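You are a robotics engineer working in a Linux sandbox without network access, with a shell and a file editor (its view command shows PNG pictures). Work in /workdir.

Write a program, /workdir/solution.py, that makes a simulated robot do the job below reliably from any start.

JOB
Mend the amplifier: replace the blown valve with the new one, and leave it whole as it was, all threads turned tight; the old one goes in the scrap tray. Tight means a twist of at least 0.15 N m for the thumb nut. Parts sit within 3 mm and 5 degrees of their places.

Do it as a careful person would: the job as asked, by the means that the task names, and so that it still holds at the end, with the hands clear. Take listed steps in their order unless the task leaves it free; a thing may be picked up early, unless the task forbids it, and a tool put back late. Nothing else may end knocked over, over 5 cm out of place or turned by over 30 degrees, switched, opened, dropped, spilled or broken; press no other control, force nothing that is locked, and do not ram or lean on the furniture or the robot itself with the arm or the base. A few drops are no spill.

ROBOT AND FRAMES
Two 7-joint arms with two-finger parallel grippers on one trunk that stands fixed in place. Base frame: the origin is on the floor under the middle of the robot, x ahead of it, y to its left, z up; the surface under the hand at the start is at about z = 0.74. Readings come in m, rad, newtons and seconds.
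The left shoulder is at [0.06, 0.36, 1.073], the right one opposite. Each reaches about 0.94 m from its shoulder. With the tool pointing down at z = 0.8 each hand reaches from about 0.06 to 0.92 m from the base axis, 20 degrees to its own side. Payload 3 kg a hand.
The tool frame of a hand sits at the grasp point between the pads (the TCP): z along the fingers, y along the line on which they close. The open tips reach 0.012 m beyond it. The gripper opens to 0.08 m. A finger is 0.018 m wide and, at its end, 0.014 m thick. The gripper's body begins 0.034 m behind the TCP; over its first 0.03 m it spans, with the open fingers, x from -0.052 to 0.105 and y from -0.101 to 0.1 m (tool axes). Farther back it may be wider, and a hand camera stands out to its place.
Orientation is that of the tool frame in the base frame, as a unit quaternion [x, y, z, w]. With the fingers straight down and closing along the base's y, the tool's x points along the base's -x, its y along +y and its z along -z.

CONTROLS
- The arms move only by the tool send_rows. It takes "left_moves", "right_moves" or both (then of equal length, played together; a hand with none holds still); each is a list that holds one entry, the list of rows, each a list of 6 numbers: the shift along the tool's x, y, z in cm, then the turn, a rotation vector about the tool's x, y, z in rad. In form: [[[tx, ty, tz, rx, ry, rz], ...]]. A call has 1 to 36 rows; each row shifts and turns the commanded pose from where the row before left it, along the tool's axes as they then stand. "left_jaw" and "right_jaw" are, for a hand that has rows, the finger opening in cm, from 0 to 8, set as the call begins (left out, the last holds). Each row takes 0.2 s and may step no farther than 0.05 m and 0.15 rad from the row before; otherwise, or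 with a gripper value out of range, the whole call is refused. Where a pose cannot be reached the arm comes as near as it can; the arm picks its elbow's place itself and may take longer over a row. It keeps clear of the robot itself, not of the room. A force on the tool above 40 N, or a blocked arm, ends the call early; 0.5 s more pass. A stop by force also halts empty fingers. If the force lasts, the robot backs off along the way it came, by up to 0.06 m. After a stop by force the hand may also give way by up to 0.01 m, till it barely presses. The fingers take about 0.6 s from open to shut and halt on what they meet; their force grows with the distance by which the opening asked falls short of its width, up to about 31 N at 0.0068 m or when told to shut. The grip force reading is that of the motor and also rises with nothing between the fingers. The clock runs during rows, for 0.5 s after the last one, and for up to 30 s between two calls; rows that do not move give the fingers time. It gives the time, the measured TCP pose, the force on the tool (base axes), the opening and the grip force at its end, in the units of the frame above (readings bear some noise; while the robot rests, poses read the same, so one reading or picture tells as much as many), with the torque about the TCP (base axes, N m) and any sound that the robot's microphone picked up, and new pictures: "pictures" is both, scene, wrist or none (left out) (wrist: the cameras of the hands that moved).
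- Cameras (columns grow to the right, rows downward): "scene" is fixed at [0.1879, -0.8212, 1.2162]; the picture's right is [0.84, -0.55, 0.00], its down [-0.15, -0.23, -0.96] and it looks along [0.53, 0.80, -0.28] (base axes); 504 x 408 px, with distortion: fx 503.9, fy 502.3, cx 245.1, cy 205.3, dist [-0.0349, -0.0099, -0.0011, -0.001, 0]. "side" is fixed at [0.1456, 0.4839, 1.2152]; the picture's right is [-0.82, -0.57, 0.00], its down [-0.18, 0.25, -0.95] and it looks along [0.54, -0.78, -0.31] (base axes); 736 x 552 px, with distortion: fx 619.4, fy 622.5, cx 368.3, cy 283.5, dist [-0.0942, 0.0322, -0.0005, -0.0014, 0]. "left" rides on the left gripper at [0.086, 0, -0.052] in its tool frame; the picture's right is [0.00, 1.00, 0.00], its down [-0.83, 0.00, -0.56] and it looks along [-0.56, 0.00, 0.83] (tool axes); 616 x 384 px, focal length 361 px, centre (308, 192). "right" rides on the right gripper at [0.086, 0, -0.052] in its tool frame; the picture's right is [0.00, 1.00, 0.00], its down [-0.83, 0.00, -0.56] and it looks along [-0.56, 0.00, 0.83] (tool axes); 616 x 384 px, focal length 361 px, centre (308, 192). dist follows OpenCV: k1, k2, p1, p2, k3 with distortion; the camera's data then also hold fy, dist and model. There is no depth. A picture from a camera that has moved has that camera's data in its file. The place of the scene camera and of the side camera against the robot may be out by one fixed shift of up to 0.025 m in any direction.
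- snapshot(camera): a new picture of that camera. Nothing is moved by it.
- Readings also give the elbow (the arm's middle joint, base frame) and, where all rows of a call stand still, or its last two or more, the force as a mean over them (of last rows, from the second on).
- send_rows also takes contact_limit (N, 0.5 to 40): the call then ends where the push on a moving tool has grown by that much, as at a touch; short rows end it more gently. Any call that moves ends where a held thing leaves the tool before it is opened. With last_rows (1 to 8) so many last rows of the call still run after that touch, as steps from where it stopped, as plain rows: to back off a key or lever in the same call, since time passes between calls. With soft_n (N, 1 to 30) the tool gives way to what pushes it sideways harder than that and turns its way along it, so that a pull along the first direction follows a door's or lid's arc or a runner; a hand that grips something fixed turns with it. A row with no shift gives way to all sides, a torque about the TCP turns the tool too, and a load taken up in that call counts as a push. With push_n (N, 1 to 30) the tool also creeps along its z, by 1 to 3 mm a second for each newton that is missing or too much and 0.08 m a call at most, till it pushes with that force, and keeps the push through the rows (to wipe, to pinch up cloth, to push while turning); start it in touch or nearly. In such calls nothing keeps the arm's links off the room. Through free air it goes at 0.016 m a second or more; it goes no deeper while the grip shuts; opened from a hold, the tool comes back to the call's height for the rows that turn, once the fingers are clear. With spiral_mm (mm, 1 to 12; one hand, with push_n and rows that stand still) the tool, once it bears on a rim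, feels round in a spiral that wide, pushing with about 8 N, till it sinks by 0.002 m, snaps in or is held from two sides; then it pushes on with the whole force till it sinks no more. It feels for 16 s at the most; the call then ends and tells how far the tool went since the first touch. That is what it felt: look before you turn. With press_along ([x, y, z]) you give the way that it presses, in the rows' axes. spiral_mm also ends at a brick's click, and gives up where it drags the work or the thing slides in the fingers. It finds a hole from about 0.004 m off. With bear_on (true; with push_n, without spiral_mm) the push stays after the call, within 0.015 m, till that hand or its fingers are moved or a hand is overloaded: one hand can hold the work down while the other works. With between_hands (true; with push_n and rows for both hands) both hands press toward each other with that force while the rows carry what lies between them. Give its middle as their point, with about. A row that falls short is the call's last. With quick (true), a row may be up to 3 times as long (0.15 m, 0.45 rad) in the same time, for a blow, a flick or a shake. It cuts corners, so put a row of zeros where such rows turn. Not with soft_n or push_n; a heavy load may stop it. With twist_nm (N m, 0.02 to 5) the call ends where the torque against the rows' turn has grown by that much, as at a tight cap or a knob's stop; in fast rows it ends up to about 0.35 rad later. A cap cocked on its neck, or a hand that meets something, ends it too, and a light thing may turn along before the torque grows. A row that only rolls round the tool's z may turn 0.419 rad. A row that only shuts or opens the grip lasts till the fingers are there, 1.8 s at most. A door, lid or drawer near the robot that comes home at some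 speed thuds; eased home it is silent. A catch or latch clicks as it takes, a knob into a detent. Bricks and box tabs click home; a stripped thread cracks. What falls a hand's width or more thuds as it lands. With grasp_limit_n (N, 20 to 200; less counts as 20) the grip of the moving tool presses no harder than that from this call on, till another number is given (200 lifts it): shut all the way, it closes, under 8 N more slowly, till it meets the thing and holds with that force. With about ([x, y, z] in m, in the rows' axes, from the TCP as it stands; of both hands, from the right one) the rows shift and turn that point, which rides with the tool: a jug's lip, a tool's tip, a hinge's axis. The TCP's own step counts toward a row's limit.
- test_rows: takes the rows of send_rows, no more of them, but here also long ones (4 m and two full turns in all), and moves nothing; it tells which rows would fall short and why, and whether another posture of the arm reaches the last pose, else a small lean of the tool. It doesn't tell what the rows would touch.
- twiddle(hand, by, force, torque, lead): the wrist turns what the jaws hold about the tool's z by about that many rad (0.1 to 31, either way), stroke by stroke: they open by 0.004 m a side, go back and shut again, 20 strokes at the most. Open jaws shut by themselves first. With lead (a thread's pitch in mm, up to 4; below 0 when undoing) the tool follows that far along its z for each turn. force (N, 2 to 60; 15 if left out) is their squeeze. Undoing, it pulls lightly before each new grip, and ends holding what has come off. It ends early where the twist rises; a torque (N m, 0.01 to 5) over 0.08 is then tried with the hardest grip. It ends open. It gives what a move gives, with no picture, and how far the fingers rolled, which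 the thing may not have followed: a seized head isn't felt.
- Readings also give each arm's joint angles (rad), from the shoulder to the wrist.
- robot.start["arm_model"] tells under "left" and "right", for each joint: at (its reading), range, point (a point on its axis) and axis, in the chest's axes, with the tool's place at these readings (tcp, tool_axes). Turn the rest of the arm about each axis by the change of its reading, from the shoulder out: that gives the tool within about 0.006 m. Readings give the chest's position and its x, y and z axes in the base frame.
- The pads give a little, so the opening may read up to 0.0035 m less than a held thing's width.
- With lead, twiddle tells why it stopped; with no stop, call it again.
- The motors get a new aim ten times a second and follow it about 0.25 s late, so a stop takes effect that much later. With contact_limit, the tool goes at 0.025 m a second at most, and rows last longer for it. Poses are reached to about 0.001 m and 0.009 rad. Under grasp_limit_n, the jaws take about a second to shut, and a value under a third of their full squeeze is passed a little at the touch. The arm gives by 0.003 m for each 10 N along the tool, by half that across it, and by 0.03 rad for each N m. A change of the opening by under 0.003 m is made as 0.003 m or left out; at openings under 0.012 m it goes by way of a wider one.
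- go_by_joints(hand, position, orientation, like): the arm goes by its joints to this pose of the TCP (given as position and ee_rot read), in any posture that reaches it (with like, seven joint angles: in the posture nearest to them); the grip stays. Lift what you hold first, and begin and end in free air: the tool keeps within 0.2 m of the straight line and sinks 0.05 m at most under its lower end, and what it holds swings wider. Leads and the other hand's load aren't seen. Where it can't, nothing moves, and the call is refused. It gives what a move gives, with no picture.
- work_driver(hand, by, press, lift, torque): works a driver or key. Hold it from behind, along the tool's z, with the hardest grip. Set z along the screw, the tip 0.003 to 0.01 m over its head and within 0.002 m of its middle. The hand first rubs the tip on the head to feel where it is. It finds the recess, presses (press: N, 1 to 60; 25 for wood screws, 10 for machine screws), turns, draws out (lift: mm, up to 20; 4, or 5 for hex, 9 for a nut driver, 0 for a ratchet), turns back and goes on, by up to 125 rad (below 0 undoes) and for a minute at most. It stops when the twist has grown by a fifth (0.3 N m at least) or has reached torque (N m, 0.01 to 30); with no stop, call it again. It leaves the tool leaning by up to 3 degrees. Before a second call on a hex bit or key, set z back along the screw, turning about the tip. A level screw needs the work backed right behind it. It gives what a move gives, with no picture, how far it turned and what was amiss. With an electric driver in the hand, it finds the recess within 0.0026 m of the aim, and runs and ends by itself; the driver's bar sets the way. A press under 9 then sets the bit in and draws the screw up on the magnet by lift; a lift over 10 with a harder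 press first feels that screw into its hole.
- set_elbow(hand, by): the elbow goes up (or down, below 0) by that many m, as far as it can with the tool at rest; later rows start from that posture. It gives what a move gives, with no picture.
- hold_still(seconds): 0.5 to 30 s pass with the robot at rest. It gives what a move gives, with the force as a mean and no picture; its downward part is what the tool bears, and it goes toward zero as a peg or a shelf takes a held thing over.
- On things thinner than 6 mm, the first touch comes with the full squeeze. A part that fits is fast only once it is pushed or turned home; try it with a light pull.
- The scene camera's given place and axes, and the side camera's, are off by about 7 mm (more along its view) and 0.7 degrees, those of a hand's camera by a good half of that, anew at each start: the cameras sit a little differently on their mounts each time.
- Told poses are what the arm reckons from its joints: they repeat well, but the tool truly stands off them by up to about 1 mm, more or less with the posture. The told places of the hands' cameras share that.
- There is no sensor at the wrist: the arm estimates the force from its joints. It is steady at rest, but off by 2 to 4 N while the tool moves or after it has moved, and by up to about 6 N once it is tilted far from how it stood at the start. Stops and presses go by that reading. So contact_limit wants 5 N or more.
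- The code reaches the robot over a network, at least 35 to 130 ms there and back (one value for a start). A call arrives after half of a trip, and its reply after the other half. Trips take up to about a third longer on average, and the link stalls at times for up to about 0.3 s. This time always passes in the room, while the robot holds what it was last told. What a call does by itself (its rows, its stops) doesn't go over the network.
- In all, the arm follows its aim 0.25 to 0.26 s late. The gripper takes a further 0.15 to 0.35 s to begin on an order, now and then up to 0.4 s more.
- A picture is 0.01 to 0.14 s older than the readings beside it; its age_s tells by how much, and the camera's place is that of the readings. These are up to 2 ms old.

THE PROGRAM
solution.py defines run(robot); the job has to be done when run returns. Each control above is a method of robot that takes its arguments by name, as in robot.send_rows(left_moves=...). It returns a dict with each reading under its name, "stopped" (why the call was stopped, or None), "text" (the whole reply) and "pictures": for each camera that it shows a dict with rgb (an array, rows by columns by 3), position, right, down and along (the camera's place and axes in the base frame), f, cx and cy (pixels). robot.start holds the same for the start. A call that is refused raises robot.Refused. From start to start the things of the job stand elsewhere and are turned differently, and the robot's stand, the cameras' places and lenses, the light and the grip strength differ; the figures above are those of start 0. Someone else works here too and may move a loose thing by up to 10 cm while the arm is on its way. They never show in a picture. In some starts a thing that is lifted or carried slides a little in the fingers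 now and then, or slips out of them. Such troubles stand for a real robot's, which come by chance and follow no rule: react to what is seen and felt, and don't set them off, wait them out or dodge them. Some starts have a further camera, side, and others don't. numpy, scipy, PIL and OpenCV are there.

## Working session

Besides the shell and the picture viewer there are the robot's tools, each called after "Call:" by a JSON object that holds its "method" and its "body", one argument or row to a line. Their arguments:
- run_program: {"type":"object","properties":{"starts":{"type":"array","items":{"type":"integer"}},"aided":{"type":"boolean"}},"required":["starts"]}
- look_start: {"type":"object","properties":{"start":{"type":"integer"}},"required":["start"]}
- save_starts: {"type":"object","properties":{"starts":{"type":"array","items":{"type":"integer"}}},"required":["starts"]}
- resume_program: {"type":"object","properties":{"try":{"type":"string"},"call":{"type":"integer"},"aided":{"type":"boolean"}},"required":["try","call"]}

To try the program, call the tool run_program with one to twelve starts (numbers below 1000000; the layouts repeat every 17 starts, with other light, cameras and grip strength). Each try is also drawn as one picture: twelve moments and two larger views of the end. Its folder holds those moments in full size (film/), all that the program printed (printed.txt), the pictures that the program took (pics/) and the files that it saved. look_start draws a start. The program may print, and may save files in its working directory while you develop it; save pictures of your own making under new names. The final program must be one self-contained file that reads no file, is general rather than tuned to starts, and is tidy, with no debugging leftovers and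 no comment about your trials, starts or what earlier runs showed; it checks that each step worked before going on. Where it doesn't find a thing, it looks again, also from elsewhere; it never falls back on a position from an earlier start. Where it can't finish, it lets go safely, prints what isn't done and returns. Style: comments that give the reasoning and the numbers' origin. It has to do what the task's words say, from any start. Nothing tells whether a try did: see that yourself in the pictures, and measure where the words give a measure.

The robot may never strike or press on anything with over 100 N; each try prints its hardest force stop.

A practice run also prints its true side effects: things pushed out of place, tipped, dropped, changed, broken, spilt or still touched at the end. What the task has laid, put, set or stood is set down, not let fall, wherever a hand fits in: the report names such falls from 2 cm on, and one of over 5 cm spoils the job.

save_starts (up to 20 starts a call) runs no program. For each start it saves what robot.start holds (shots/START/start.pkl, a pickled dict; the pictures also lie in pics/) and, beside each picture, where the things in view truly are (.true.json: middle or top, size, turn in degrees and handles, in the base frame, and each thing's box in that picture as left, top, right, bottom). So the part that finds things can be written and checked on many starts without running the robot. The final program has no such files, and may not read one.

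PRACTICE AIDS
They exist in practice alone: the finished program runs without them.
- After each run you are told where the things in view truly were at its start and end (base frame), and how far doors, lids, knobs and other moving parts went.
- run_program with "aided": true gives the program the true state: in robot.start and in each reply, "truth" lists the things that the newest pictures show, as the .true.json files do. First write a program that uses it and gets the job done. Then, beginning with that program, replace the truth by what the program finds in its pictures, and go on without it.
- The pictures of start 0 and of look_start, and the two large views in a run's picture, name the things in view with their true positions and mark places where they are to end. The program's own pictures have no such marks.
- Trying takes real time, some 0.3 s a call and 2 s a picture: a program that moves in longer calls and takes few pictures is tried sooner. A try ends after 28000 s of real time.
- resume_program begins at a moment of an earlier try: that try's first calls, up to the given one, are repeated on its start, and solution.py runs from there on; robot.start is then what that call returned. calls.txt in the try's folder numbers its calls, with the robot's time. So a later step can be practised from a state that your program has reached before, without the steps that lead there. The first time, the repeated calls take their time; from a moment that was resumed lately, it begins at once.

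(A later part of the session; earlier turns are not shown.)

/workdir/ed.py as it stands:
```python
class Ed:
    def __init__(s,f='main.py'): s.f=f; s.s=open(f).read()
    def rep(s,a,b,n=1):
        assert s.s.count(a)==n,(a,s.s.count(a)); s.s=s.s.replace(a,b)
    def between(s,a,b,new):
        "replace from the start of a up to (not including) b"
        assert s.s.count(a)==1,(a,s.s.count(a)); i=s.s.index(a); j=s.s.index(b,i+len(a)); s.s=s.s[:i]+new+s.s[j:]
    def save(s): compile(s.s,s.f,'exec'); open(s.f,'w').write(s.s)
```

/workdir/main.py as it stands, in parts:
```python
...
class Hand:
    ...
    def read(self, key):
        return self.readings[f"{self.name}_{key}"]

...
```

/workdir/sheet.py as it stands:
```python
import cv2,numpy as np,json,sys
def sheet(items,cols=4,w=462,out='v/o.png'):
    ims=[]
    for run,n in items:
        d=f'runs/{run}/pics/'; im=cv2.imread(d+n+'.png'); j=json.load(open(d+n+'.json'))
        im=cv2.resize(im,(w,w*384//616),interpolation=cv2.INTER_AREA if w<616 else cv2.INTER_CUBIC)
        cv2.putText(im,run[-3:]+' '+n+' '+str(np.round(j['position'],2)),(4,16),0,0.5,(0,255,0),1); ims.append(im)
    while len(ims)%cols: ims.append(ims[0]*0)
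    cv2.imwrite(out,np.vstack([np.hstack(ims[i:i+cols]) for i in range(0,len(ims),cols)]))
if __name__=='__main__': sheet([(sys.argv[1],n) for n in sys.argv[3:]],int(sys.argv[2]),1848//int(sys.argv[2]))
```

Call:
{"method": "run_program", "body": {
  "starts": [0,2,3,7,9,12,14,16],
  "aided": true
}}

```text
start 0: the program ran to its end; ended at 1086 s after 687 calls; force stops 0; side effects: none; picture: runs/072_start0/film.png
truly, at the start (base frame, m): valve retainer middle [0.706, -0.195, 0.884], turned -90.0 degrees; valve cage middle [0.706, -0.195, 0.864], turned -90.0 degrees; valve middle [0.706, -0.15, 0.837], turned -90.0 degrees; valve middle [0.554, -0.271, 0.794], turned -101.0 degrees; thumb nut middle [0.706, -0.195, 0.895], turned -90.0 degrees; thumb nut middle [0.706, -0.094, 0.922], turned -90.0 degrees; thumb nut middle [0.706, -0.296, 0.922], turned -90.0 degrees; blown valve middle [0.706, -0.24, 0.837], turned -90.0 degrees; scrap top [0.565, -0.108, 0.744], turned -78.0 degrees; valve holder middle [0.554, -0.271, 0.751], turned -101.0 degrees; diffuser block middle [0.591, -0.483, 0.781], turned -96.0 degrees; diffuser block middle [0.515, -0.485, 0.757], turned -90.0 degrees; scrap tray middle [0.565, -0.108, 0.757], turned -78.0 degrees; diffuser block middle [0.667, -0.483, 0.781], turned -91.0 degrees; diffuser block middle [0.515, -0.56, 0.757], turned -84.0 degrees; diffuser block middle [0.588, -0.56, 0.769], turned -87.0 degrees
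truly, at the end (base frame, m): valve retainer middle [0.706, -0.195, 0.884], turned -90.0 degrees; valve cage middle [0.706, -0.195, 0.864], turned -90.0 degrees; valve middle [0.706, -0.15, 0.837], turned -90.0 degrees; valve middle [0.554, -0.271, 0.794], turned -101.0 degrees; thumb nut middle [0.706, -0.195, 0.895], turned -90.0 degrees; thumb nut middle [0.705, -0.094, 0.922], turned 162.0 degrees; thumb nut middle [0.706, -0.296, 0.922], turned 2.0 degrees; blown valve middle [0.706, -0.24, 0.837], turned -90.0 degrees; scrap top [0.565, -0.108, 0.744], turned -78.0 degrees; valve amplifier middle [0.743, -0.195, 0.832], turned -90.0 degrees; scrap tray middle [0.565, -0.108, 0.757], turned -78.0 degrees; amplifier leaflet middle [0.977, -0.192, 0.873], turned -85.0 degrees; valve holder middle [0.554, -0.271, 0.751], turned -101.0 degrees; red plug middle [0.604, 0.206, 0.746], turned 90.0 degrees; red patch lead middle [0.703, 0.225, 0.743]; red plug middle [0.604, 0.244, 0.746], turned 90.0 degrees
[]

start 2: the program ran to its end; ended at 1181 s after 729 calls; force stops 0; side effects: none; picture: runs/072_start2/film.png
truly, at the start (base frame, m): valve retainer middle [0.706, 0.055, 0.884], turned -90.0 degrees; valve cage middle [0.706, 0.055, 0.864], turned -90.0 degrees; valve middle [0.706, 0.1, 0.837], turned -90.0 degrees; valve middle [0.577, -0.085, 0.794], turned -67.0 degrees; thumb nut middle [0.706, 0.055, 0.895], turned -90.0 degrees; thumb nut middle [0.706, 0.156, 0.922], turned -90.0 degrees; thumb nut middle [0.706, -0.046, 0.922], turned -90.0 degrees; blown valve middle [0.706, 0.01, 0.837], turned -90.0 degrees; scrap top [0.563, 0.09, 0.744], turned -117.0 degrees; diffuser block middle [0.591, -0.233, 0.781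], turned -96.0 degrees; diffuser block middle [0.667, -0.233, 0.781], turned -91.0 degrees; valve holder middle [0.577, -0.085, 0.751], turned -67.0 degrees; diffuser block middle [0.515, -0.235, 0.757], turned -90.0 degrees; diffuser block middle [0.743, -0.23, 0.793], turned -95.0 degrees; diffuser block middle [0.588, -0.31, 0.769], turned -87.0 degrees; diffuser block middle [0.515, -0.31, 0.757], turned -84.0 degrees
truly, at the end (base frame, m): valve retainer middle [0.706, 0.055, 0.884], turned -90.0 degrees; valve cage middle [0.706, 0.055, 0.864], turned -90.0 degrees; valve middle [0.705, 0.1, 0.837], turned -90.0 degrees; valve middle [0.577, -0.085, 0.794], turned -67.0 degrees; thumb nut middle [0.706, 0.055, 0.895], turned -90.0 degrees; thumb nut middle [0.705, 0.156, 0.922], turned -147.0 degrees; thumb nut middle [0.706, -0.046, 0.922], turned 1.0 degrees; blown valve middle [0.706, 0.01, 0.837], turned -90.0 degrees; valve amplifier middle [0.743, 0.055, 0.832], turned -90.0 degrees; scrap tray middle [0.563, 0.09, 0.757], turned -117.0 degrees; valve holder middle [0.577, -0.085, 0.751], turned -67.0 degrees; amplifier leaflet middle [1.037, 0.055, 0.873], turned -90.0 degrees; red plug middle [0.604, 0.456, 0.746], turned 90.0 degrees; red patch lead middle [0.703, 0.475, 0.743]; red plug middle [0.604, 0.494, 0.746], turned 90.0 degrees; diffuser block middle [0.743, -0.23, 0.793], turned -95.0 degrees
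[]

start 3: the program ran to its end; ended at 1068 s after 678 calls; force stops 0; side effects: none; picture: runs/072_start3/film.png
truly, at the start (base frame, m): valve retainer middle [0.756, -0.145, 0.884], turned -90.0 degrees; valve cage middle [0.756, -0.145, 0.864], turned -90.0 degrees; valve middle [0.756, -0.1, 0.837], turned -90.0 degrees; valve middle [0.611, -0.35, 0.794], turned -82.0 degrees; thumb nut middle [0.756, -0.145, 0.895], turned -90.0 degrees; thumb nut middle [0.756, -0.044, 0.922], turned -90.0 degrees; thumb nut middle [0.756, -0.246, 0.922], turned -90.0 degrees; blown valve middle [0.756, -0.19, 0.837], turned -90.0 degrees; scrap top [0.621, -0.216, 0.744], turned -20.0 degrees; red plug middle [0.654, 0.256, 0.746], turned 90.0 degrees; red plug middle [0.654, 0.294, 0.746], turned 90.0 degrees; diffuser block middle [0.641, -0.433, 0.781], turned -96.0 degrees; valve holder middle [0.611, -0.35, 0.751], turned -82.0 degrees; red patch lead middle [0.753, 0.275, 0.743]; diffuser block middle [0.565, -0.435, 0.757], turned -90.0 degrees; orange plug middle [0.654, 0.328, 0.746], turned 90.0 degrees
truly, at the end (base frame, m): valve retainer middle [0.755, -0.145, 0.884], turned -90.0 degrees; valve cage middle [0.755, -0.145, 0.864], turned -90.0 degrees; valve middle [0.755, -0.1, 0.837], turned -90.0 degrees; valve middle [0.611, -0.35, 0.794], turned -82.0 degrees; thumb nut middle [0.755, -0.145, 0.895], turned -90.0 degrees; thumb nut middle [0.755, -0.044, 0.922], turned -4.0 degrees; thumb nut middle [0.755, -0.246, 0.922], turned 171.0 degrees; blown valve middle [0.755, -0.19, 0.837], turned -90.0 degrees; scrap top [0.621, -0.216, 0.744], turned -20.0 degrees; valve amplifier middle [0.792, -0.145, 0.832],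 turned -90.0 degrees; diffuser block middle [0.793, -0.43, 0.793], turned -95.0 degrees; scrap tray middle [0.621, -0.216, 0.757], turned -20.0 degrees; diffuser block middle [0.717, -0.433, 0.781], turned -91.0 degrees; diffuser block middle [0.869, -0.43, 0.793], turned -92.0 degrees; valve holder middle [0.611, -0.35, 0.751], turned -82.0 degrees; diffuser block middle [0.641, -0.433, 0.781], turned -96.0 degrees
[]

start 7: the program ran to its end; ended at 1196 s after 739 calls; force stops 0; side effects: none; picture: runs/072_start7/film.png
truly, at the start (base frame, m): valve retainer middle [0.656, -0.145, 0.884], turned -90.0 degrees; valve cage middle [0.656, -0.145, 0.864], turned -90.0 degrees; valve middle [0.656, -0.1, 0.837], turned -90.0 degrees; valve middle [0.511, -0.285, 0.794], turned -80.0 degrees; thumb nut middle [0.656, -0.145, 0.895], turned -90.0 degrees; thumb nut middle [0.656, -0.044, 0.922], turned -90.0 degrees; thumb nut middle [0.656, -0.246, 0.922], turned -90.0 degrees; blown valve middle [0.656, -0.19, 0.837], turned -90.0 degrees; scrap top [0.516, 0.008, 0.744], turned -97.0 degrees; diffuser block middle [0.541, -0.433, 0.781], turned -96.0 degrees; diffuser block middle [0.465, -0.435, 0.757], turned -90.0 degrees; scrap tray middle [0.516, 0.008, 0.757], turned -97.0 degrees; red patch lead middle [0.653, 0.275, 0.743]; diffuser block middle [0.617, -0.433, 0.781], turned -91.0 degrees; valve holder middle [0.511, -0.285, 0.751], turned -80.0 degrees; valve amplifier middle [0.693, -0.145, 0.832], turned -90.0 degrees
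truly, at the end (base frame, m): valve retainer middle [0.655, -0.145, 0.884], turned -90.0 degrees; valve cage middle [0.655, -0.145, 0.864], turned -90.0 degrees; valve middle [0.654, -0.1, 0.837], turned -90.0 degrees; valve middle [0.511, -0.285, 0.794], turned -80.0 degrees; thumb nut middle [0.655, -0.145, 0.895], turned -90.0 degrees; thumb nut middle [0.654, -0.044, 0.922], turned 62.0 degrees; thumb nut middle [0.655, -0.246, 0.922], turned 62.0 degrees; blown valve middle [0.655, -0.19, 0.837], turned -90.0 degrees; scrap top [0.516, 0.008, 0.744], turned -97.0 degrees; valve amplifier middle [0.692, -0.145, 0.832], turned -90.0 degrees; diffuser block middle [0.693, -0.43, 0.793], turned -95.0 degrees; valve holder middle [0.511, -0.285, 0.751], turned -80.0 degrees; diffuser block middle [0.617, -0.433, 0.781], turned -91.0 degrees; diffuser block middle [0.769, -0.43, 0.793], turned -92.0 degrees; diffuser block middle [0.541, -0.433, 0.781], turned -96.0 degrees; diffuser block middle [0.465, -0.435, 0.757], turned -90.0 degrees
[]

start 9: the program ran to its end; ended at 1084 s after 691 calls; force stops 0; side effects: none; picture: runs/072_start9/film.png
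truly, at the start (base frame, m): valve retainer middle [0.756, -0.195, 0.884], turned -90.0 degrees; valve cage middle [0.756, -0.195, 0.864], turned -90.0 degrees; valve middle [0.756, -0.15, 0.837], turned -90.0 degrees; valve middle [0.633, -0.397, 0.794], turned -98.0 degrees; thumb nut middle [0.756, -0.195, 0.895], turned -90.0 degrees; thumb nut middle [0.756, -0.094, 0.922], turned -90.0 degrees; thumb nut middle [0.756, -0.296, 0.922], turned -90.0 degrees; blown valve middle [0.756, -0.24, 0.837], turned -90.0 degrees; scrap top [0.616, -0.069, 0.744], turned -91.0 degrees; diffuser block middle [0.565, -0.485, 0.757], turned -90.0 degrees; diffuser block middle [0.641, -0.483, 0.781], turned -96.0 degrees; valve holder middle [0.633, -0.397, 0.751], turned -98.0 degrees; red plug middle [0.654, 0.206, 0.746], turned 90.0 degrees; red plug middle [0.654, 0.244, 0.746], turned 90.0 degrees; orange plug middle [0.654, 0.278, 0.746], turned 90.0 degrees; diffuser block middle [0.565, -0.56, 0.757], turned -84.0 degrees
truly, at the end (base frame, m): valve retainer middle [0.755, -0.195, 0.884], turned -90.0 degrees; valve cage middle [0.755, -0.195, 0.864], turned -90.0 degrees; valve middle [0.755, -0.15, 0.837], turned -90.0 degrees; valve middle [0.633, -0.397, 0.794], turned -98.0 degrees; thumb nut middle [0.755, -0.195, 0.895], turned -90.0 degrees; thumb nut middle [0.755, -0.094, 0.922], turned 149.0 degrees; thumb nut middle [0.755, -0.296, 0.922], turned 2.0 degrees; blown valve middle [0.755, -0.24, 0.837], turned -90.0 degrees; scrap top [0.616, -0.069, 0.744], turned -91.0 degrees; valve amplifier middle [0.792, -0.195, 0.832], turned -90.0 degrees; scrap tray middle [0.616, -0.069, 0.757], turned -91.0 degrees; amplifier leaflet middle [1.087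, -0.195, 0.873], turned -90.0 degrees; red plug middle [0.654, 0.206, 0.746], turned 90.0 degrees; red patch lead middle [0.753, 0.225, 0.743]; valve holder middle [0.633, -0.397, 0.751], turned -98.0 degrees; red plug middle [0.654, 0.244, 0.746], turned 90.0 degrees
[]

start 12: the program ran to its end; ended at 1202 s after 745 calls; force stops 0; side effects: none; picture: runs/072_start12/film.png
truly, at the start (base frame, m): valve retainer middle [0.656, 0.005, 0.884], turned -90.0 degrees; valve cage middle [0.656, 0.005, 0.864], turned -90.0 degrees; valve middle [0.656, 0.05, 0.837], turned -90.0 degrees; valve middle [0.478, -0.138, 0.794], turned -81.0 degrees; thumb nut middle [0.656, 0.005, 0.895], turned -90.0 degrees; thumb nut middle [0.656, 0.106, 0.922], turned -90.0 degrees; thumb nut middle [0.656, -0.096, 0.922], turned -90.0 degrees; blown valve middle [0.656, -0.04, 0.837], turned -90.0 degrees; scrap top [0.517, 0.069, 0.744], turned -112.0 degrees; diffuser block middle [0.617, -0.283, 0.781], turned -91.0 degrees; diffuser block middle [0.541, -0.283, 0.781], turned -96.0 degrees; diffuser block middle [0.693, -0.28, 0.793], turned -95.0 degrees; diffuser block middle [0.769, -0.28, 0.793], turned -92.0 degrees; diffuser block middle [0.538, -0.36, 0.769], turned -87.0 degrees; diffuser block middle [0.465, -0.285, 0.757], turned -90.0 degrees; valve holder middle [0.478, -0.138, 0.751], turned -81.0 degrees
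truly, at the end (base frame, m): valve retainer middle [0.656, 0.005, 0.884], turned -90.0 degrees; valve cage middle [0.656, 0.005, 0.864], turned -90.0 degrees; valve middle [0.656, 0.05, 0.837], turned -90.0 degrees; valve middle [0.478, -0.138, 0.794], turned -81.0 degrees; thumb nut middle [0.656, 0.005, 0.895], turned -90.0 degrees; thumb nut middle [0.656, 0.106, 0.922], turned -152.0 degrees; thumb nut middle [0.656, -0.096, 0.922], turned -2.0 degrees; blown valve middle [0.656, -0.04, 0.837], turned -90.0 degrees; scrap top [0.517, 0.069, 0.744], turned -112.0 degrees; valve amplifier middle [0.693, 0.005, 0.832], turned -90.0 degrees; scrap tray middle [0.517, 0.069, 0.757], turned -112.0 degrees; amplifier leaflet middle [0.964, 0.012, 0.873], turned -94.0 degrees; valve holder middle [0.478, -0.138, 0.751], turned -81.0 degrees; red plug middle [0.554, 0.406, 0.746], turned 90.0 degrees; red patch lead middle [0.653, 0.425, 0.743]; red plug middle [0.554, 0.444, 0.746], turned 90.0 degrees
[]

start 14: the program ran to its end; ended at 1107 s after 725 calls; force stops 0; side effects: none; picture: runs/072_start14/film.png
truly, at the start (base frame, m): valve retainer middle [0.656, -0.095, 0.884], turned -90.0 degrees; valve cage middle [0.656, -0.095, 0.864], turned -90.0 degrees; valve middle [0.656, -0.05, 0.837], turned -90.0 degrees; valve middle [0.651, -0.294, 0.794], turned -52.0 degrees; thumb nut middle [0.656, -0.095, 0.895], turned -90.0 degrees; thumb nut middle [0.656, 0.006, 0.922], turned -90.0 degrees; thumb nut middle [0.656, -0.196, 0.922], turned -90.0 degrees; blown valve middle [0.656, -0.14, 0.837], turned -90.0 degrees; scrap top [0.507, 0.02, 0.744], turned -76.0 degrees; diffuser block middle [0.541, -0.383, 0.781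], turned -96.0 degrees; diffuser block middle [0.465, -0.385, 0.757], turned -90.0 degrees; diffuser block middle [0.617, -0.383, 0.781], turned -91.0 degrees; diffuser block middle [0.538, -0.46, 0.769], turned -87.0 degrees; diffuser block middle [0.465, -0.46, 0.757], turned -84.0 degrees; diffuser block middle [0.693, -0.38, 0.793], turned -95.0 degrees; valve holder middle [0.651, -0.294, 0.751], turned -52.0 degrees
truly, at the end (base frame, m): valve retainer middle [0.656, -0.095, 0.884], turned -90.0 degrees; valve cage middle [0.656, -0.095, 0.864], turned -90.0 degrees; valve middle [0.656, -0.05, 0.837], turned -90.0 degrees; valve middle [0.651, -0.294, 0.794], turned -52.0 degrees; thumb nut middle [0.656, -0.095, 0.895], turned -90.0 degrees; thumb nut middle [0.656, 0.006, 0.922], turned 10.0 degrees; thumb nut middle [0.656, -0.196, 0.922], turned -172.0 degrees; blown valve middle [0.656, -0.14, 0.837], turned -90.0 degrees; scrap top [0.507, 0.02, 0.744], turned -76.0 degrees; valve amplifier middle [0.693, -0.095, 0.832], turned -90.0 degrees; scrap tray middle [0.507, 0.02, 0.757], turned -76.0 degrees; amplifier leaflet middle [0.959, -0.088, 0.873], turned -86.0 degrees; valve holder middle [0.651, -0.294, 0.751], turned -52.0 degrees; red plug middle [0.554, 0.306, 0.746], turned 90.0 degrees; red patch lead middle [0.653, 0.325, 0.743]; red plug middle [0.554, 0.344, 0.746], turned 90.0 degrees
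[]

start 16: the program ran to its end; ended at 1112 s after 688 calls; force stops 0; side effects: none; picture: runs/072_start16/film.png
truly, at the start (base frame, m): valve retainer middle [0.656, -0.245, 0.884], turned -90.0 degrees; valve cage middle [0.656, -0.245, 0.864], turned -90.0 degrees; valve middle [0.656, -0.2, 0.837], turned -90.0 degrees; valve middle [0.516, -0.438, 0.794], turned -63.0 degrees; thumb nut middle [0.656, -0.245, 0.895], turned -90.0 degrees; thumb nut middle [0.656, -0.144, 0.922], turned -90.0 degrees; thumb nut middle [0.656, -0.346, 0.922], turned -90.0 degrees; blown valve middle [0.656, -0.29, 0.837], turned -90.0 degrees; scrap top [0.511, -0.099, 0.744], turned -84.0 degrees; diffuser block middle [0.541, -0.533, 0.781], turned -96.0 degrees; diffuser block middle [0.465, -0.535, 0.757], turned -90.0 degrees; valve holder middle [0.516, -0.438, 0.751], turned -63.0 degrees; scrap tray middle [0.511, -0.099, 0.757], turned -84.0 degrees
truly, at the end (base frame, m): valve retainer middle [0.655, -0.245, 0.884], turned -90.0 degrees; valve cage middle [0.655, -0.245, 0.864], turned -90.0 degrees; valve middle [0.655, -0.2, 0.837], turned -90.0 degrees; valve middle [0.516, -0.438, 0.794], turned -63.0 degrees; thumb nut middle [0.655, -0.245, 0.895], turned -90.0 degrees; thumb nut middle [0.655, -0.144, 0.922], turned 148.0 degrees; thumb nut middle [0.656, -0.346, 0.922], turned 6.0 degrees; blown valve middle [0.655, -0.29, 0.837], turned -90.0 degrees; scrap top [0.511, -0.099, 0.744], turned -84.0 degrees; valve amplifier middle [0.692, -0.245, 0.832], turned -90.0 degrees; scrap tray middle [0.511, -0.099, 0.757], turned -84.0 degrees; amplifier leaflet middle [0.97, -0.244, 0.873], turned -91.0 degrees; red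 plug middle [0.554, 0.156, 0.746], turned 90.0 degrees; red patch lead middle [0.653, 0.175, 0.743]; valve holder middle [0.516, -0.438, 0.751], turned -63.0 degrees; red plug middle [0.554, 0.194, 0.746], turned 90.0 degrees
[]
```

```bash
cd /workdir; cp main_062.py solution.py; head -1 runs/072_start0/log.txt; for d in runs/072_*; do echo $d; cut -c1-110 $d/log.txt; done
```

```text
TW (27.0, 0.922) (9.0, 0.922) 12.2 | the twist at the wrist rose to the torque asked for | stopped: the twist at the wrist rose to the torque asked for
runs/072_start0
TW (27.0, 0.922) (9.0, 0.922) 12.2 | the twist at the wrist rose to the torque asked for | stopped: the twist 
END (-2.0, 0.922) after a further stroke (-2.0, 0.922)
TW (103.0, 0.922) (93.0, 0.922) 12.4 | the twist at the wrist rose to the torque asked for | stopped: the twis
END (75.0, 0.922) after a further stroke (73.0, 0.922)
TW (29.0, 0.922) (19.0, 0.922) 12.3 | the twist at the wrist rose to the torque asked for | stopped: the twist
END (3.0, 0.922) after a further stroke (2.0, 0.922)
TW (-173.0, 0.922) (177.0, 0.922) 12.0 | the twist at the wrist rose to the torque asked for | stopped: the tw
END (163.0, 0.922) after a further stroke (162.0, 0.922)
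runs/072_start12
TW (19.0, 0.922) (18.0, 0.922) 12.7 | the twist at the wrist rose to the torque asked for | stopped: the twist
END (-1.0, 0.922) after a further stroke (-2.0, 0.922)
TW (37.0, 0.922) (20.0, 0.922) 13.0 | the twist at the wrist rose to the torque asked for | stopped: the twist
END (11.0, 0.922) after a further stroke (10.0, 0.922)
TW (145.0, 0.922) (133.0, 0.922) 13.3 | the twist at the wrist rose to the torque asked for | stopped: the twi
END (116.0, 0.922) after a further stroke (115.0, 0.922)
TW (-122.0, 0.922) (-136.0, 0.922) 13.2 | the twist at the wrist rose to the torque asked for | stopped: the t
END (-152.0, 0.922) after a further stroke (-152.0, 0.922)
runs/072_start14
TW (49.0, 0.922) (28.0, 0.922) 12.8 | the twist at the wrist rose to the torque asked for | stopped: the twist
END (18.0, 0.922) after a further stroke (17.0, 0.922)
TW (128.0, 0.922) (115.0, 0.922) 12.9 | the twist at the wrist rose to the torque asked for | stopped: the twi
END (97.0, 0.922) after a further stroke (97.0, 0.922)
TW (-139.0, 0.922) (-151.0, 0.922) 12.8 | the twist at the wrist rose to the torque asked for | stopped: the t
END (-170.0, 0.922) after a further stroke (-173.0, 0.922)
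TW (40.0, 0.922) (19.0, 0.922) 14.6 | the twist at the wrist rose to the torque asked for | stopped: the twist
END (11.0, 0.922) after a further stroke (10.0, 0.922)
runs/072_start16
TW (25.0, 0.922) (4.0, 0.922) 12.3 | the twist at the wrist rose to the torque asked for | stopped: the twist 
END (-4.0, 0.922) after a further stroke (-6.0, 0.922)
TW (41.0, 0.922) (16.0, 0.922) 12.5 | the twist at the wrist rose to the torque asked for | stopped: the twist
END (7.0, 0.922) after a further stroke (6.0, 0.922)
TW (98.0, 0.922) (90.0, 0.922) 12.5 | the twist at the wrist rose to the torque asked for | stopped: the twist
END (70.0, 0.922) after a further stroke (69.0, 0.922)
TW (179.0, 0.922) (156.0, 0.922) 12.3 | the twist at the wrist rose to the torque asked for | stopped: the twi
END (148.0, 0.922) after a further stroke (148.0, 0.922)
runs/072_start2
TW (43.0, 0.922) (29.0, 0.922) 12.7 | the twist at the wrist rose to the torque asked for | stopped: the twist
END (18.0, 0.922) after a further stroke (17.0, 0.922)
TW (143.0, 0.922) (121.0, 0.922) 14.1 | the twist at the wrist rose to the torque asked for | stopped: the twi
END (117.0, 0.922) after a further stroke (115.0, 0.922)
TW (33.0, 0.922) (9.0, 0.922) 12.3 | the twist at the wrist rose to the torque asked for | stopped: the twist 
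END (2.0, 0.922) after a further stroke (1.0, 0.922)
TW (-124.0, 0.922) (-131.0, 0.922) 12.0 | the twist at the wrist rose to the torque asked for | stopped: the t
END (-147.0, 0.922) after a further stroke (-147.0, 0.922)
runs/072_start3
TW (45.0, 0.922) (25.0, 0.922) 12.8 | the twist at the wrist rose to the torque asked for | stopped: the twist
END (8.0, 0.922) after a further stroke (7.0, 0.922)
TW (118.0, 0.922) (106.0, 0.922) 13.7 | the twist at the wrist rose to the torque asked for | stopped: the twi
END (86.0, 0.922) after a further stroke (85.0, 0.922)
TW (35.0, 0.922) (12.0, 0.922) 12.9 | the twist at the wrist rose to the torque asked for | stopped: the twist
END (-3.0, 0.922) after a further stroke (-4.0, 0.922)
TW (-158.0, 0.922) (-172.0, 0.922) 14.5 | the twist at the wrist rose to the torque asked for | stopped: the t
END (172.0, 0.922) after a further stroke (171.0, 0.922)
runs/072_start7
TW (32.0, 0.922) (19.0, 0.922) 12.2 | the twist at the wrist rose to the torque asked for | stopped: the twist
END (2.0, 0.922) after a further stroke (1.0, 0.922)
TW (91.0, 0.922) (71.0, 0.922) 12.5 | the twist at the wrist rose to the torque asked for | stopped: the twist
END (62.0, 0.922) after a further stroke (62.0, 0.922)
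TW (28.0, 0.922) (-4.0, 0.922) 13.9 | the twist at the wrist rose to the torque asked for | stopped: the twist
END (-14.0, 0.922) after a further stroke (-15.0, 0.922)
TW (87.0, 0.922) (83.0, 0.922) 12.2 | the twist at the wrist rose to the torque asked for | stopped: the twist
END (63.0, 0.922) after a further stroke (62.0, 0.922)
runs/072_start9
TW (37.0, 0.922) (24.0, 0.922) 12.6 | the twist at the wrist rose to the torque asked for | stopped: the twist
END (2.0, 0.922) after a further stroke (1.0, 0.922)
TW (31.0, 0.922) (12.0, 0.922) 12.9 | the twist at the wrist rose to the torque asked for | stopped: the twist
END (-4.0, 0.922) after a further stroke (-5.0, 0.922)
TW (98.0, 0.922) (93.0, 0.922) 12.7 | the twist at the wrist rose to the torque asked for | stopped: the twist
END (64.0, 0.922) after a further stroke (63.0, 0.922)
TW (-176.0, 0.922) (168.0, 0.922) 14.2 | the twist at the wrist rose to the torque asked for | stopped: the tw
END (150.0, 0.922) after a further stroke (149.0, 0.922)
```

```bash
cd /workdir; python - <<'E'
from ed import Ed
e=Ed()
e.rep("        # Pads that slide on a seated nut may catch on a knurl, so the long strokes end just short of the seat.\n",
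      "        # Pads that slide on a seated nut can jolt the hand, so the long strokes end just short of the seat.\n")
e.save()
E
cat runs/062_start238/printed.txt; ls runs/062_start238/pics | grep png | sed 's/.png//' | tr '\n' ' '; sed -n 1359,1446p main.py
```

```text
Trying again: could not pick up the retainer.
The new valve is in, and the amplifier is closed and tight.
000_left 000_right 000_scene 000_side 005_left 009_left 016_right 020_right 024_right 027_right 031_right 034_right 038_right 043_right 047_right 052_right 057_right 062_right 066_right 071_right 077_right 083_right 093_right 158_right 168_right 174_right 182_right 243_right 253_right 259_right 271_right 282_right 288_right 298_right 357_right 367_right 373_right 387_right 396_right 403_right 408_right 412_right 424_right 428_right 435_right 443_right 453_right 454_right 459_right 464_right 471_right 478_right 489_right 508_right 515_right 521_right 527_right 531_right 547_right 551_right 567_right 571_right 589_right 594_right 598_right 601_right 604_right 608_right 625_right 631_right 639_right 649_right 661_right 667_right 685_right 695_right 698_right 772_right 777_right 781_right 792_right 795_right 807_right 814_right 836_right 846_right 852_right 924_right 930_right 952_right 962_right 968_right     def fetch(self, hand, part, goal):
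        """Pick up a loose part, in a grip that also suits its goal."""
        for _ in range(4):
            self.locate(hand, part, (part.pose @ self.choose_grip(hand, part, part.pose)).yaw)
            if part is self.spare:
                self.read_mark(hand, part)
            grip = self.choose_grip(hand, part, part.pose, part.pose.turned(PI / 2) if part in self.nuts else goal)
            if self.make_room(hand, part, part.pose @ grip):
                continue
            self.hover(hand, part, grip)
            found = self.sight(hand.look(), part, 0.012)
            if found:  # or else it has been moved meanwhile
                part.pose = found
                if self.close_on(hand, part, grip) and (part not in self.nuts or self.grip_across(hand, part, grip)):
                    return self.lift(hand, part)
        part.lost = True
        raise Trouble(f"could not pick up the {part.name}")

    def make_room(self, hand, part, grip):
        """Drag a flat part away from what keeps the gripper off it; tells whether it did.

        The clutter's height is not known, and it may be flat or a shadow. So it is taken for ever lower,
        and at last the hand goes down there by feel.
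        """
        for height in (CAGE_TOP, 0.08, 0.04, 0):
            points = np.vstack([self.obstacles(part), self.clutter[self.clutter[:, 2] < BENCH + height]])
            room = self.grip_room(hand, grip, part, points)
            if room > 0.006:  # things are known to about 4 mm
                return False
            if part.top < 0.02 and self.drag_clear(hand, part, points):
                return True
        if room <= 0:
            raise Trouble(f"there is no room for the gripper at the {part.name}")
        return False

    def drag_clear(self, hand, part, points):
        """Drag a flat part by the shortest free way to where it can be gripped; tells whether there is one."""
        start = part.pose
        heights = points[:, 2] - start.p[2]
        beside = KDTree(points[(heights > 0.002) & (heights < part.top + 0.005), :2])
        spine = start(np.outer(np.linspace(-1, 1, 9), (0, part.face.radius - part.width / 2, 0)))[:, :2]

        def suits(way):
            gaps = [beside.query(spine + step)[0].min() - part.width / 2 for step in np.linspace(0, way[:2], 9)]
            end = start.shifted(way)
            if min(gaps) < min(gaps[0] - 0.001, 0.004) or self.inland[self.cells(end.p[None])] < 0.04:
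                return False  # it would run into something, or come near the bench's edge
            return hand.reaches(end.p) and any(self.grip_room(hand, end @ g, part, points) > 0.012 for g in part.grips)

        ways = (rz(k * PI / 12) @ (length, 0, 0) for length in (0.045, 0.07, 0.1, 0.15) for k in range(24))
        return self.drag(hand, part, start(part.top * UP), filter(suits, ways), points)

    @staticmethod
    def drag(hand, part, top, ways, points, edgewise=False):
        """Wipe a part along, by the first of the ways that is free for the shut fingers on this point of its top.

        Their rubber holds it better than the bench does. Edgewise, they lean if they can, and their
        lower edge lies across the way.
        """
        points = points[(points[:, 2] > part.pose.p[2] + 0.002) & (np.hypot(*(points - top).T[:2]) < 0.4)]
        # A hand that leans away from a tall thing presses with its tips' lower edge; the leans end
        # where the camera (-0.5) or the plug (0.7) is 1 cm over the bench.
        presses = [tool(top, yaw, lean) @ Pose((0.009 * np.sign(lean) + x, 0, -0.012))
                   for lean in (0, -0.25, 0.35, -0.5, 0.7) for x in (0, -0.005, 0.005)
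                   for yaw in hand.easy_yaw(top) + np.array(sorted(range(-10, 11), key=abs)) * PI / 12]
        presses = [press for press in presses if hand.clearance(press, 0, points) > 0.002]
        if edgewise:
            presses.sort(key=lambda p: p.tilt < 0.2 or abs(p.R[:, 1] @ ways[0]) > 0.5 * np.linalg.norm(ways[0]))
        for way, press in ((way, press) for way in ways for press in presses):
            if all(hand.clearance(press.shifted(share * way), 0, points) > 0.002 for share in (1, 0.75, 0.5, 0.25)):
                hand.travel(press.raised(0.04), jaw=0, exact=True)
                if hand.lower(press, 0.004, limit=7) < 0.012:  # a sloping top is met early
                    rows = [[0] * 6] * 6 + hand.line(hand.aim, hand.aim.shifted(way), 0.006)  # the push builds up first
                    hand.send(rows, push_n=7, press_along=(-UP @ hand.aim.R).tolist())
                    part.pose = part.pose.shifted(way)
                hand.move(hand.aim.raised(0.05), 0.015)
                return True
        return False

    def grip_across(self, hand, part, grip):
        """Take the nut anew from the side: the pads centre it to 0.3 mm, a picture along them only to 1.5 mm."""
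        grip = grip.turned(PI / 2)
        if self.grip_room(hand, part.pose @ grip, part, self.obstacles(part)) < 0.004:
            return True
        self.release(hand, part, part.pose)
        self.hover(hand, part, grip)
        return self.close_on(hand, part, grip)
```

```bash
cd /workdir; python sheet.py 062_start238 4 403_right 521_right 527_right 531_right 547_right 551_right 567_right 571_right 589_right 594_right 604_right 608_right; sed -n '470,560p' runs/062_start238/calls.txt | awk '{printf "%s:%s:%s ", $1,$2,substr($4,1,4)}'
```

```text
470:662.9:send 471:670.8:send 472:671.6:send 473:671.6:snap 474:672.2:test 475:674.4:send 476:675.8:go_b 477:677.1:send 478:677.8:send 479:677.9:snap 480:679.5:send 481:680.4:go_b 482:681.1:send 483:681.2:snap 484:686.8:go_b 485:688.2:send 486:695.6:send 487:696.4:send 488:697.1:send 489:702.4:send 490:705.9:send 491:705.9:test 492:707.3:send 493:707.3:test 494:709.2:send 495:711.6:go_b 496:713.4:send 497:714.2:send 498:714.2:snap 499:715.8:send 500:716.8:go_b 501:717.6:send 502:717.6:snap 503:723.4:go_b 504:724.9:send 505:732.3:send 506:733.0:send 507:733.8:send 508:739.2:send 509:741.9:send 510:741.9:test 511:743.2:send 512:743.3:test 513:745.2:send 514:747.8:go_b 515:749.2:send 516:749.9:send 517:750.0:snap 518:751.6:send 519:752.6:go_b 520:753.4:send 521:753.4:snap 522:759.2:go_b 523:760.6:send 524:768.0:send 525:768.7:send 526:769.5:send 527:774.6:send 528:777.1:send 529:777.2:test 530:778.5:send 531:779.9:send 532:781.6:send 533:781.7:test 534:783.4:send 535:786.0:go_b 536:787.3:send 537:788.0:send 538:788.0:snap 539:789.0:send 540:790.8:go_b 541:791.6:send 542:792.3:send 543:792.4:snap 544:793.9:send 545:796.7:go_b 546:797.5:send 547:797.5:snap 548:799.6:go_b 549:800.4:send 550:800.4:snap 551:803.6:go_b 552:804.4:send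 553:804.5:snap 554:808.5:go_b 555:809.4:send 556:810.1:send 557:810.2:snap 558:812.3:send 559:814.8:go_b 560:816.0:send 
```

View /workdir/v/o.png

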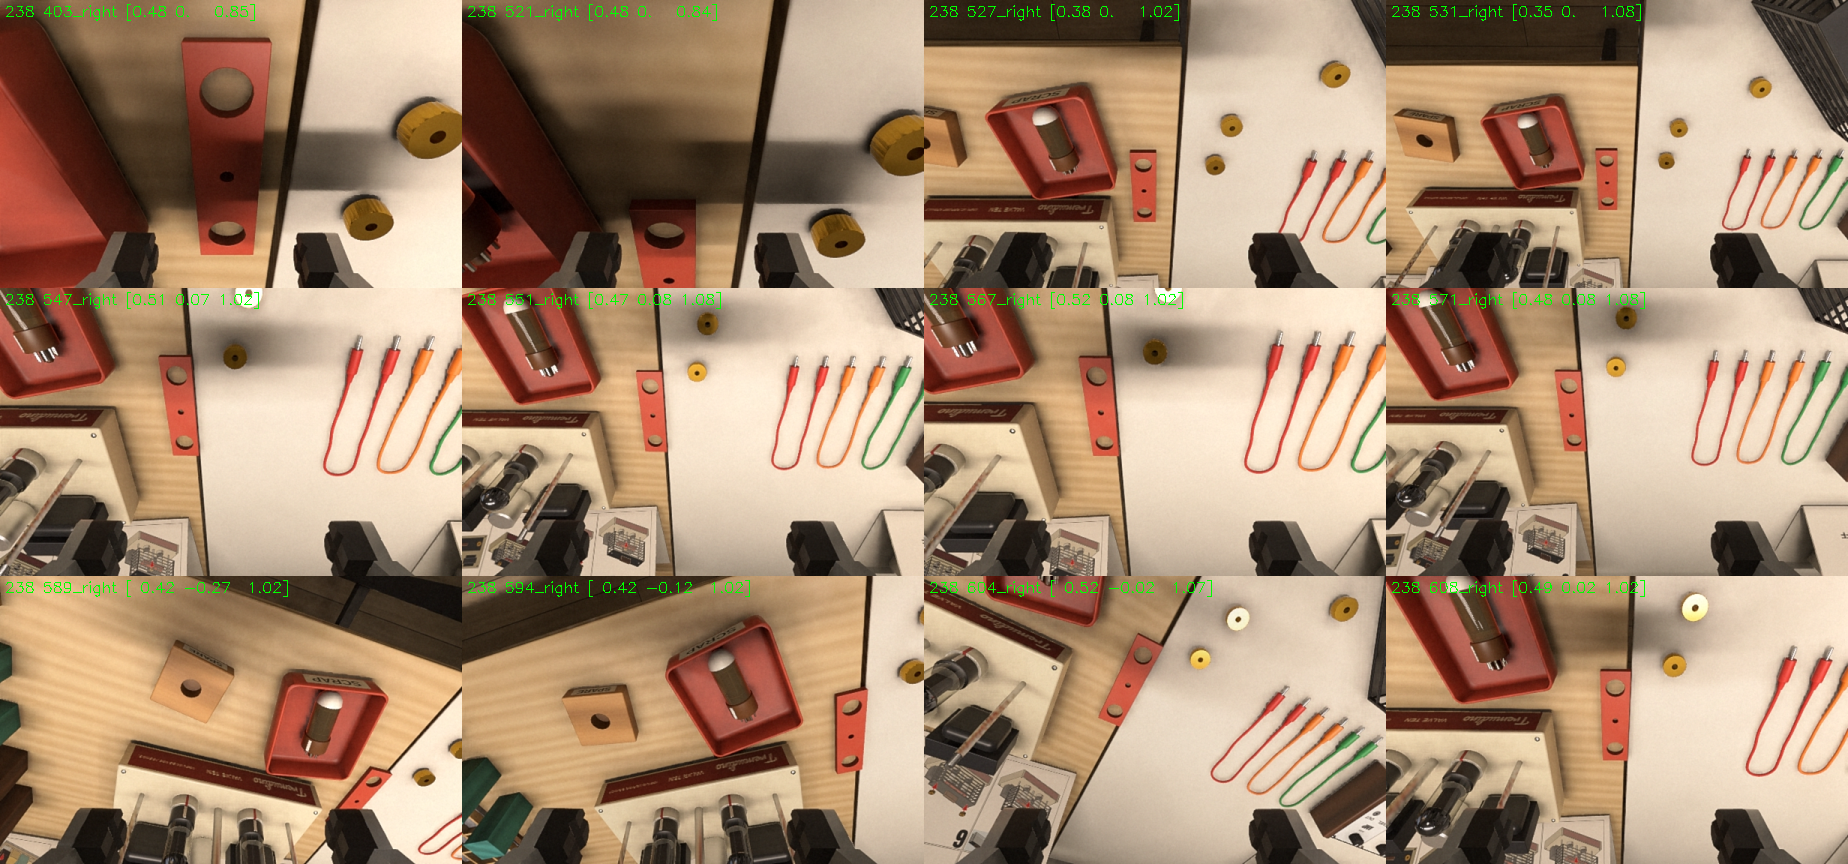

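```bash
cd /workdir; cp main.py main_073.py; cp main.py solution.py; awk 'length>120' solution.py | wc -l; python -m pyflakes solution.py 2>&1 | head; python -c "import ast;ast.parse(open('solution.py').read())"; grep -n "open(\|^import\|^from" solution.py; sed -n 1695,1721p solution.py
```

```text
0
python3.13: No module named pyflakes
7:import contextlib
8:import functools
9:import itertools
10:import math
12:import cv2
13:import numpy as np
14:from scipy.optimize import least_squares
15:from scipy.spatial import KDTree
16:from scipy.spatial.transform import Rotation
    def do_up(self, part):
        seat = self.amp @ part.seat
        hand = self.hand_for(part, seat)
        if part.seated:
            self.straddle(hand, part)
        else:
            self.put_on_stud(self.take(part, seat), part)
        if part.risen >= THREAD:
            self.start_thread(hand, part)
        # Pads that slide on a seated nut can jolt the hand, so the long strokes end just short of the seat.
        for _ in range(math.floor(part.risen / PITCH * 2 * PI / STROKE)):
            self.regrip(hand, part, 1)
            self.stroke(hand, part, 1)
        for _ in range(8):  # enough for the whole thread
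            hand.grip(part.jaw)
            hand.move(tool(hand.amp(part.seat(NUT.height * UP)), hand.easy_yaw(seat.p)))
            reply = hand.call("twiddle", hand=hand.name, by=STROKE, force=30, torque=0.16, lead=1000 * PITCH)
            hand.aim = hand.pose
            if "twist" in (reply["stopped"] or ""):
                break
        else:
            self.doubts.append(f"tighten the {part.name} (it was not felt to get tight)")
        # The wrist feels a twist only to about 0.1 N m. In the hardest grip the pads slide over the
        # knurls at 0.25 N m or more, so a last stroke leaves the seated nut tight and cannot strip it.
        self.regrip(hand, part, 1)
        self.stroke(hand, part, 1)
        self.release(hand, part, seat, seated=True)
```

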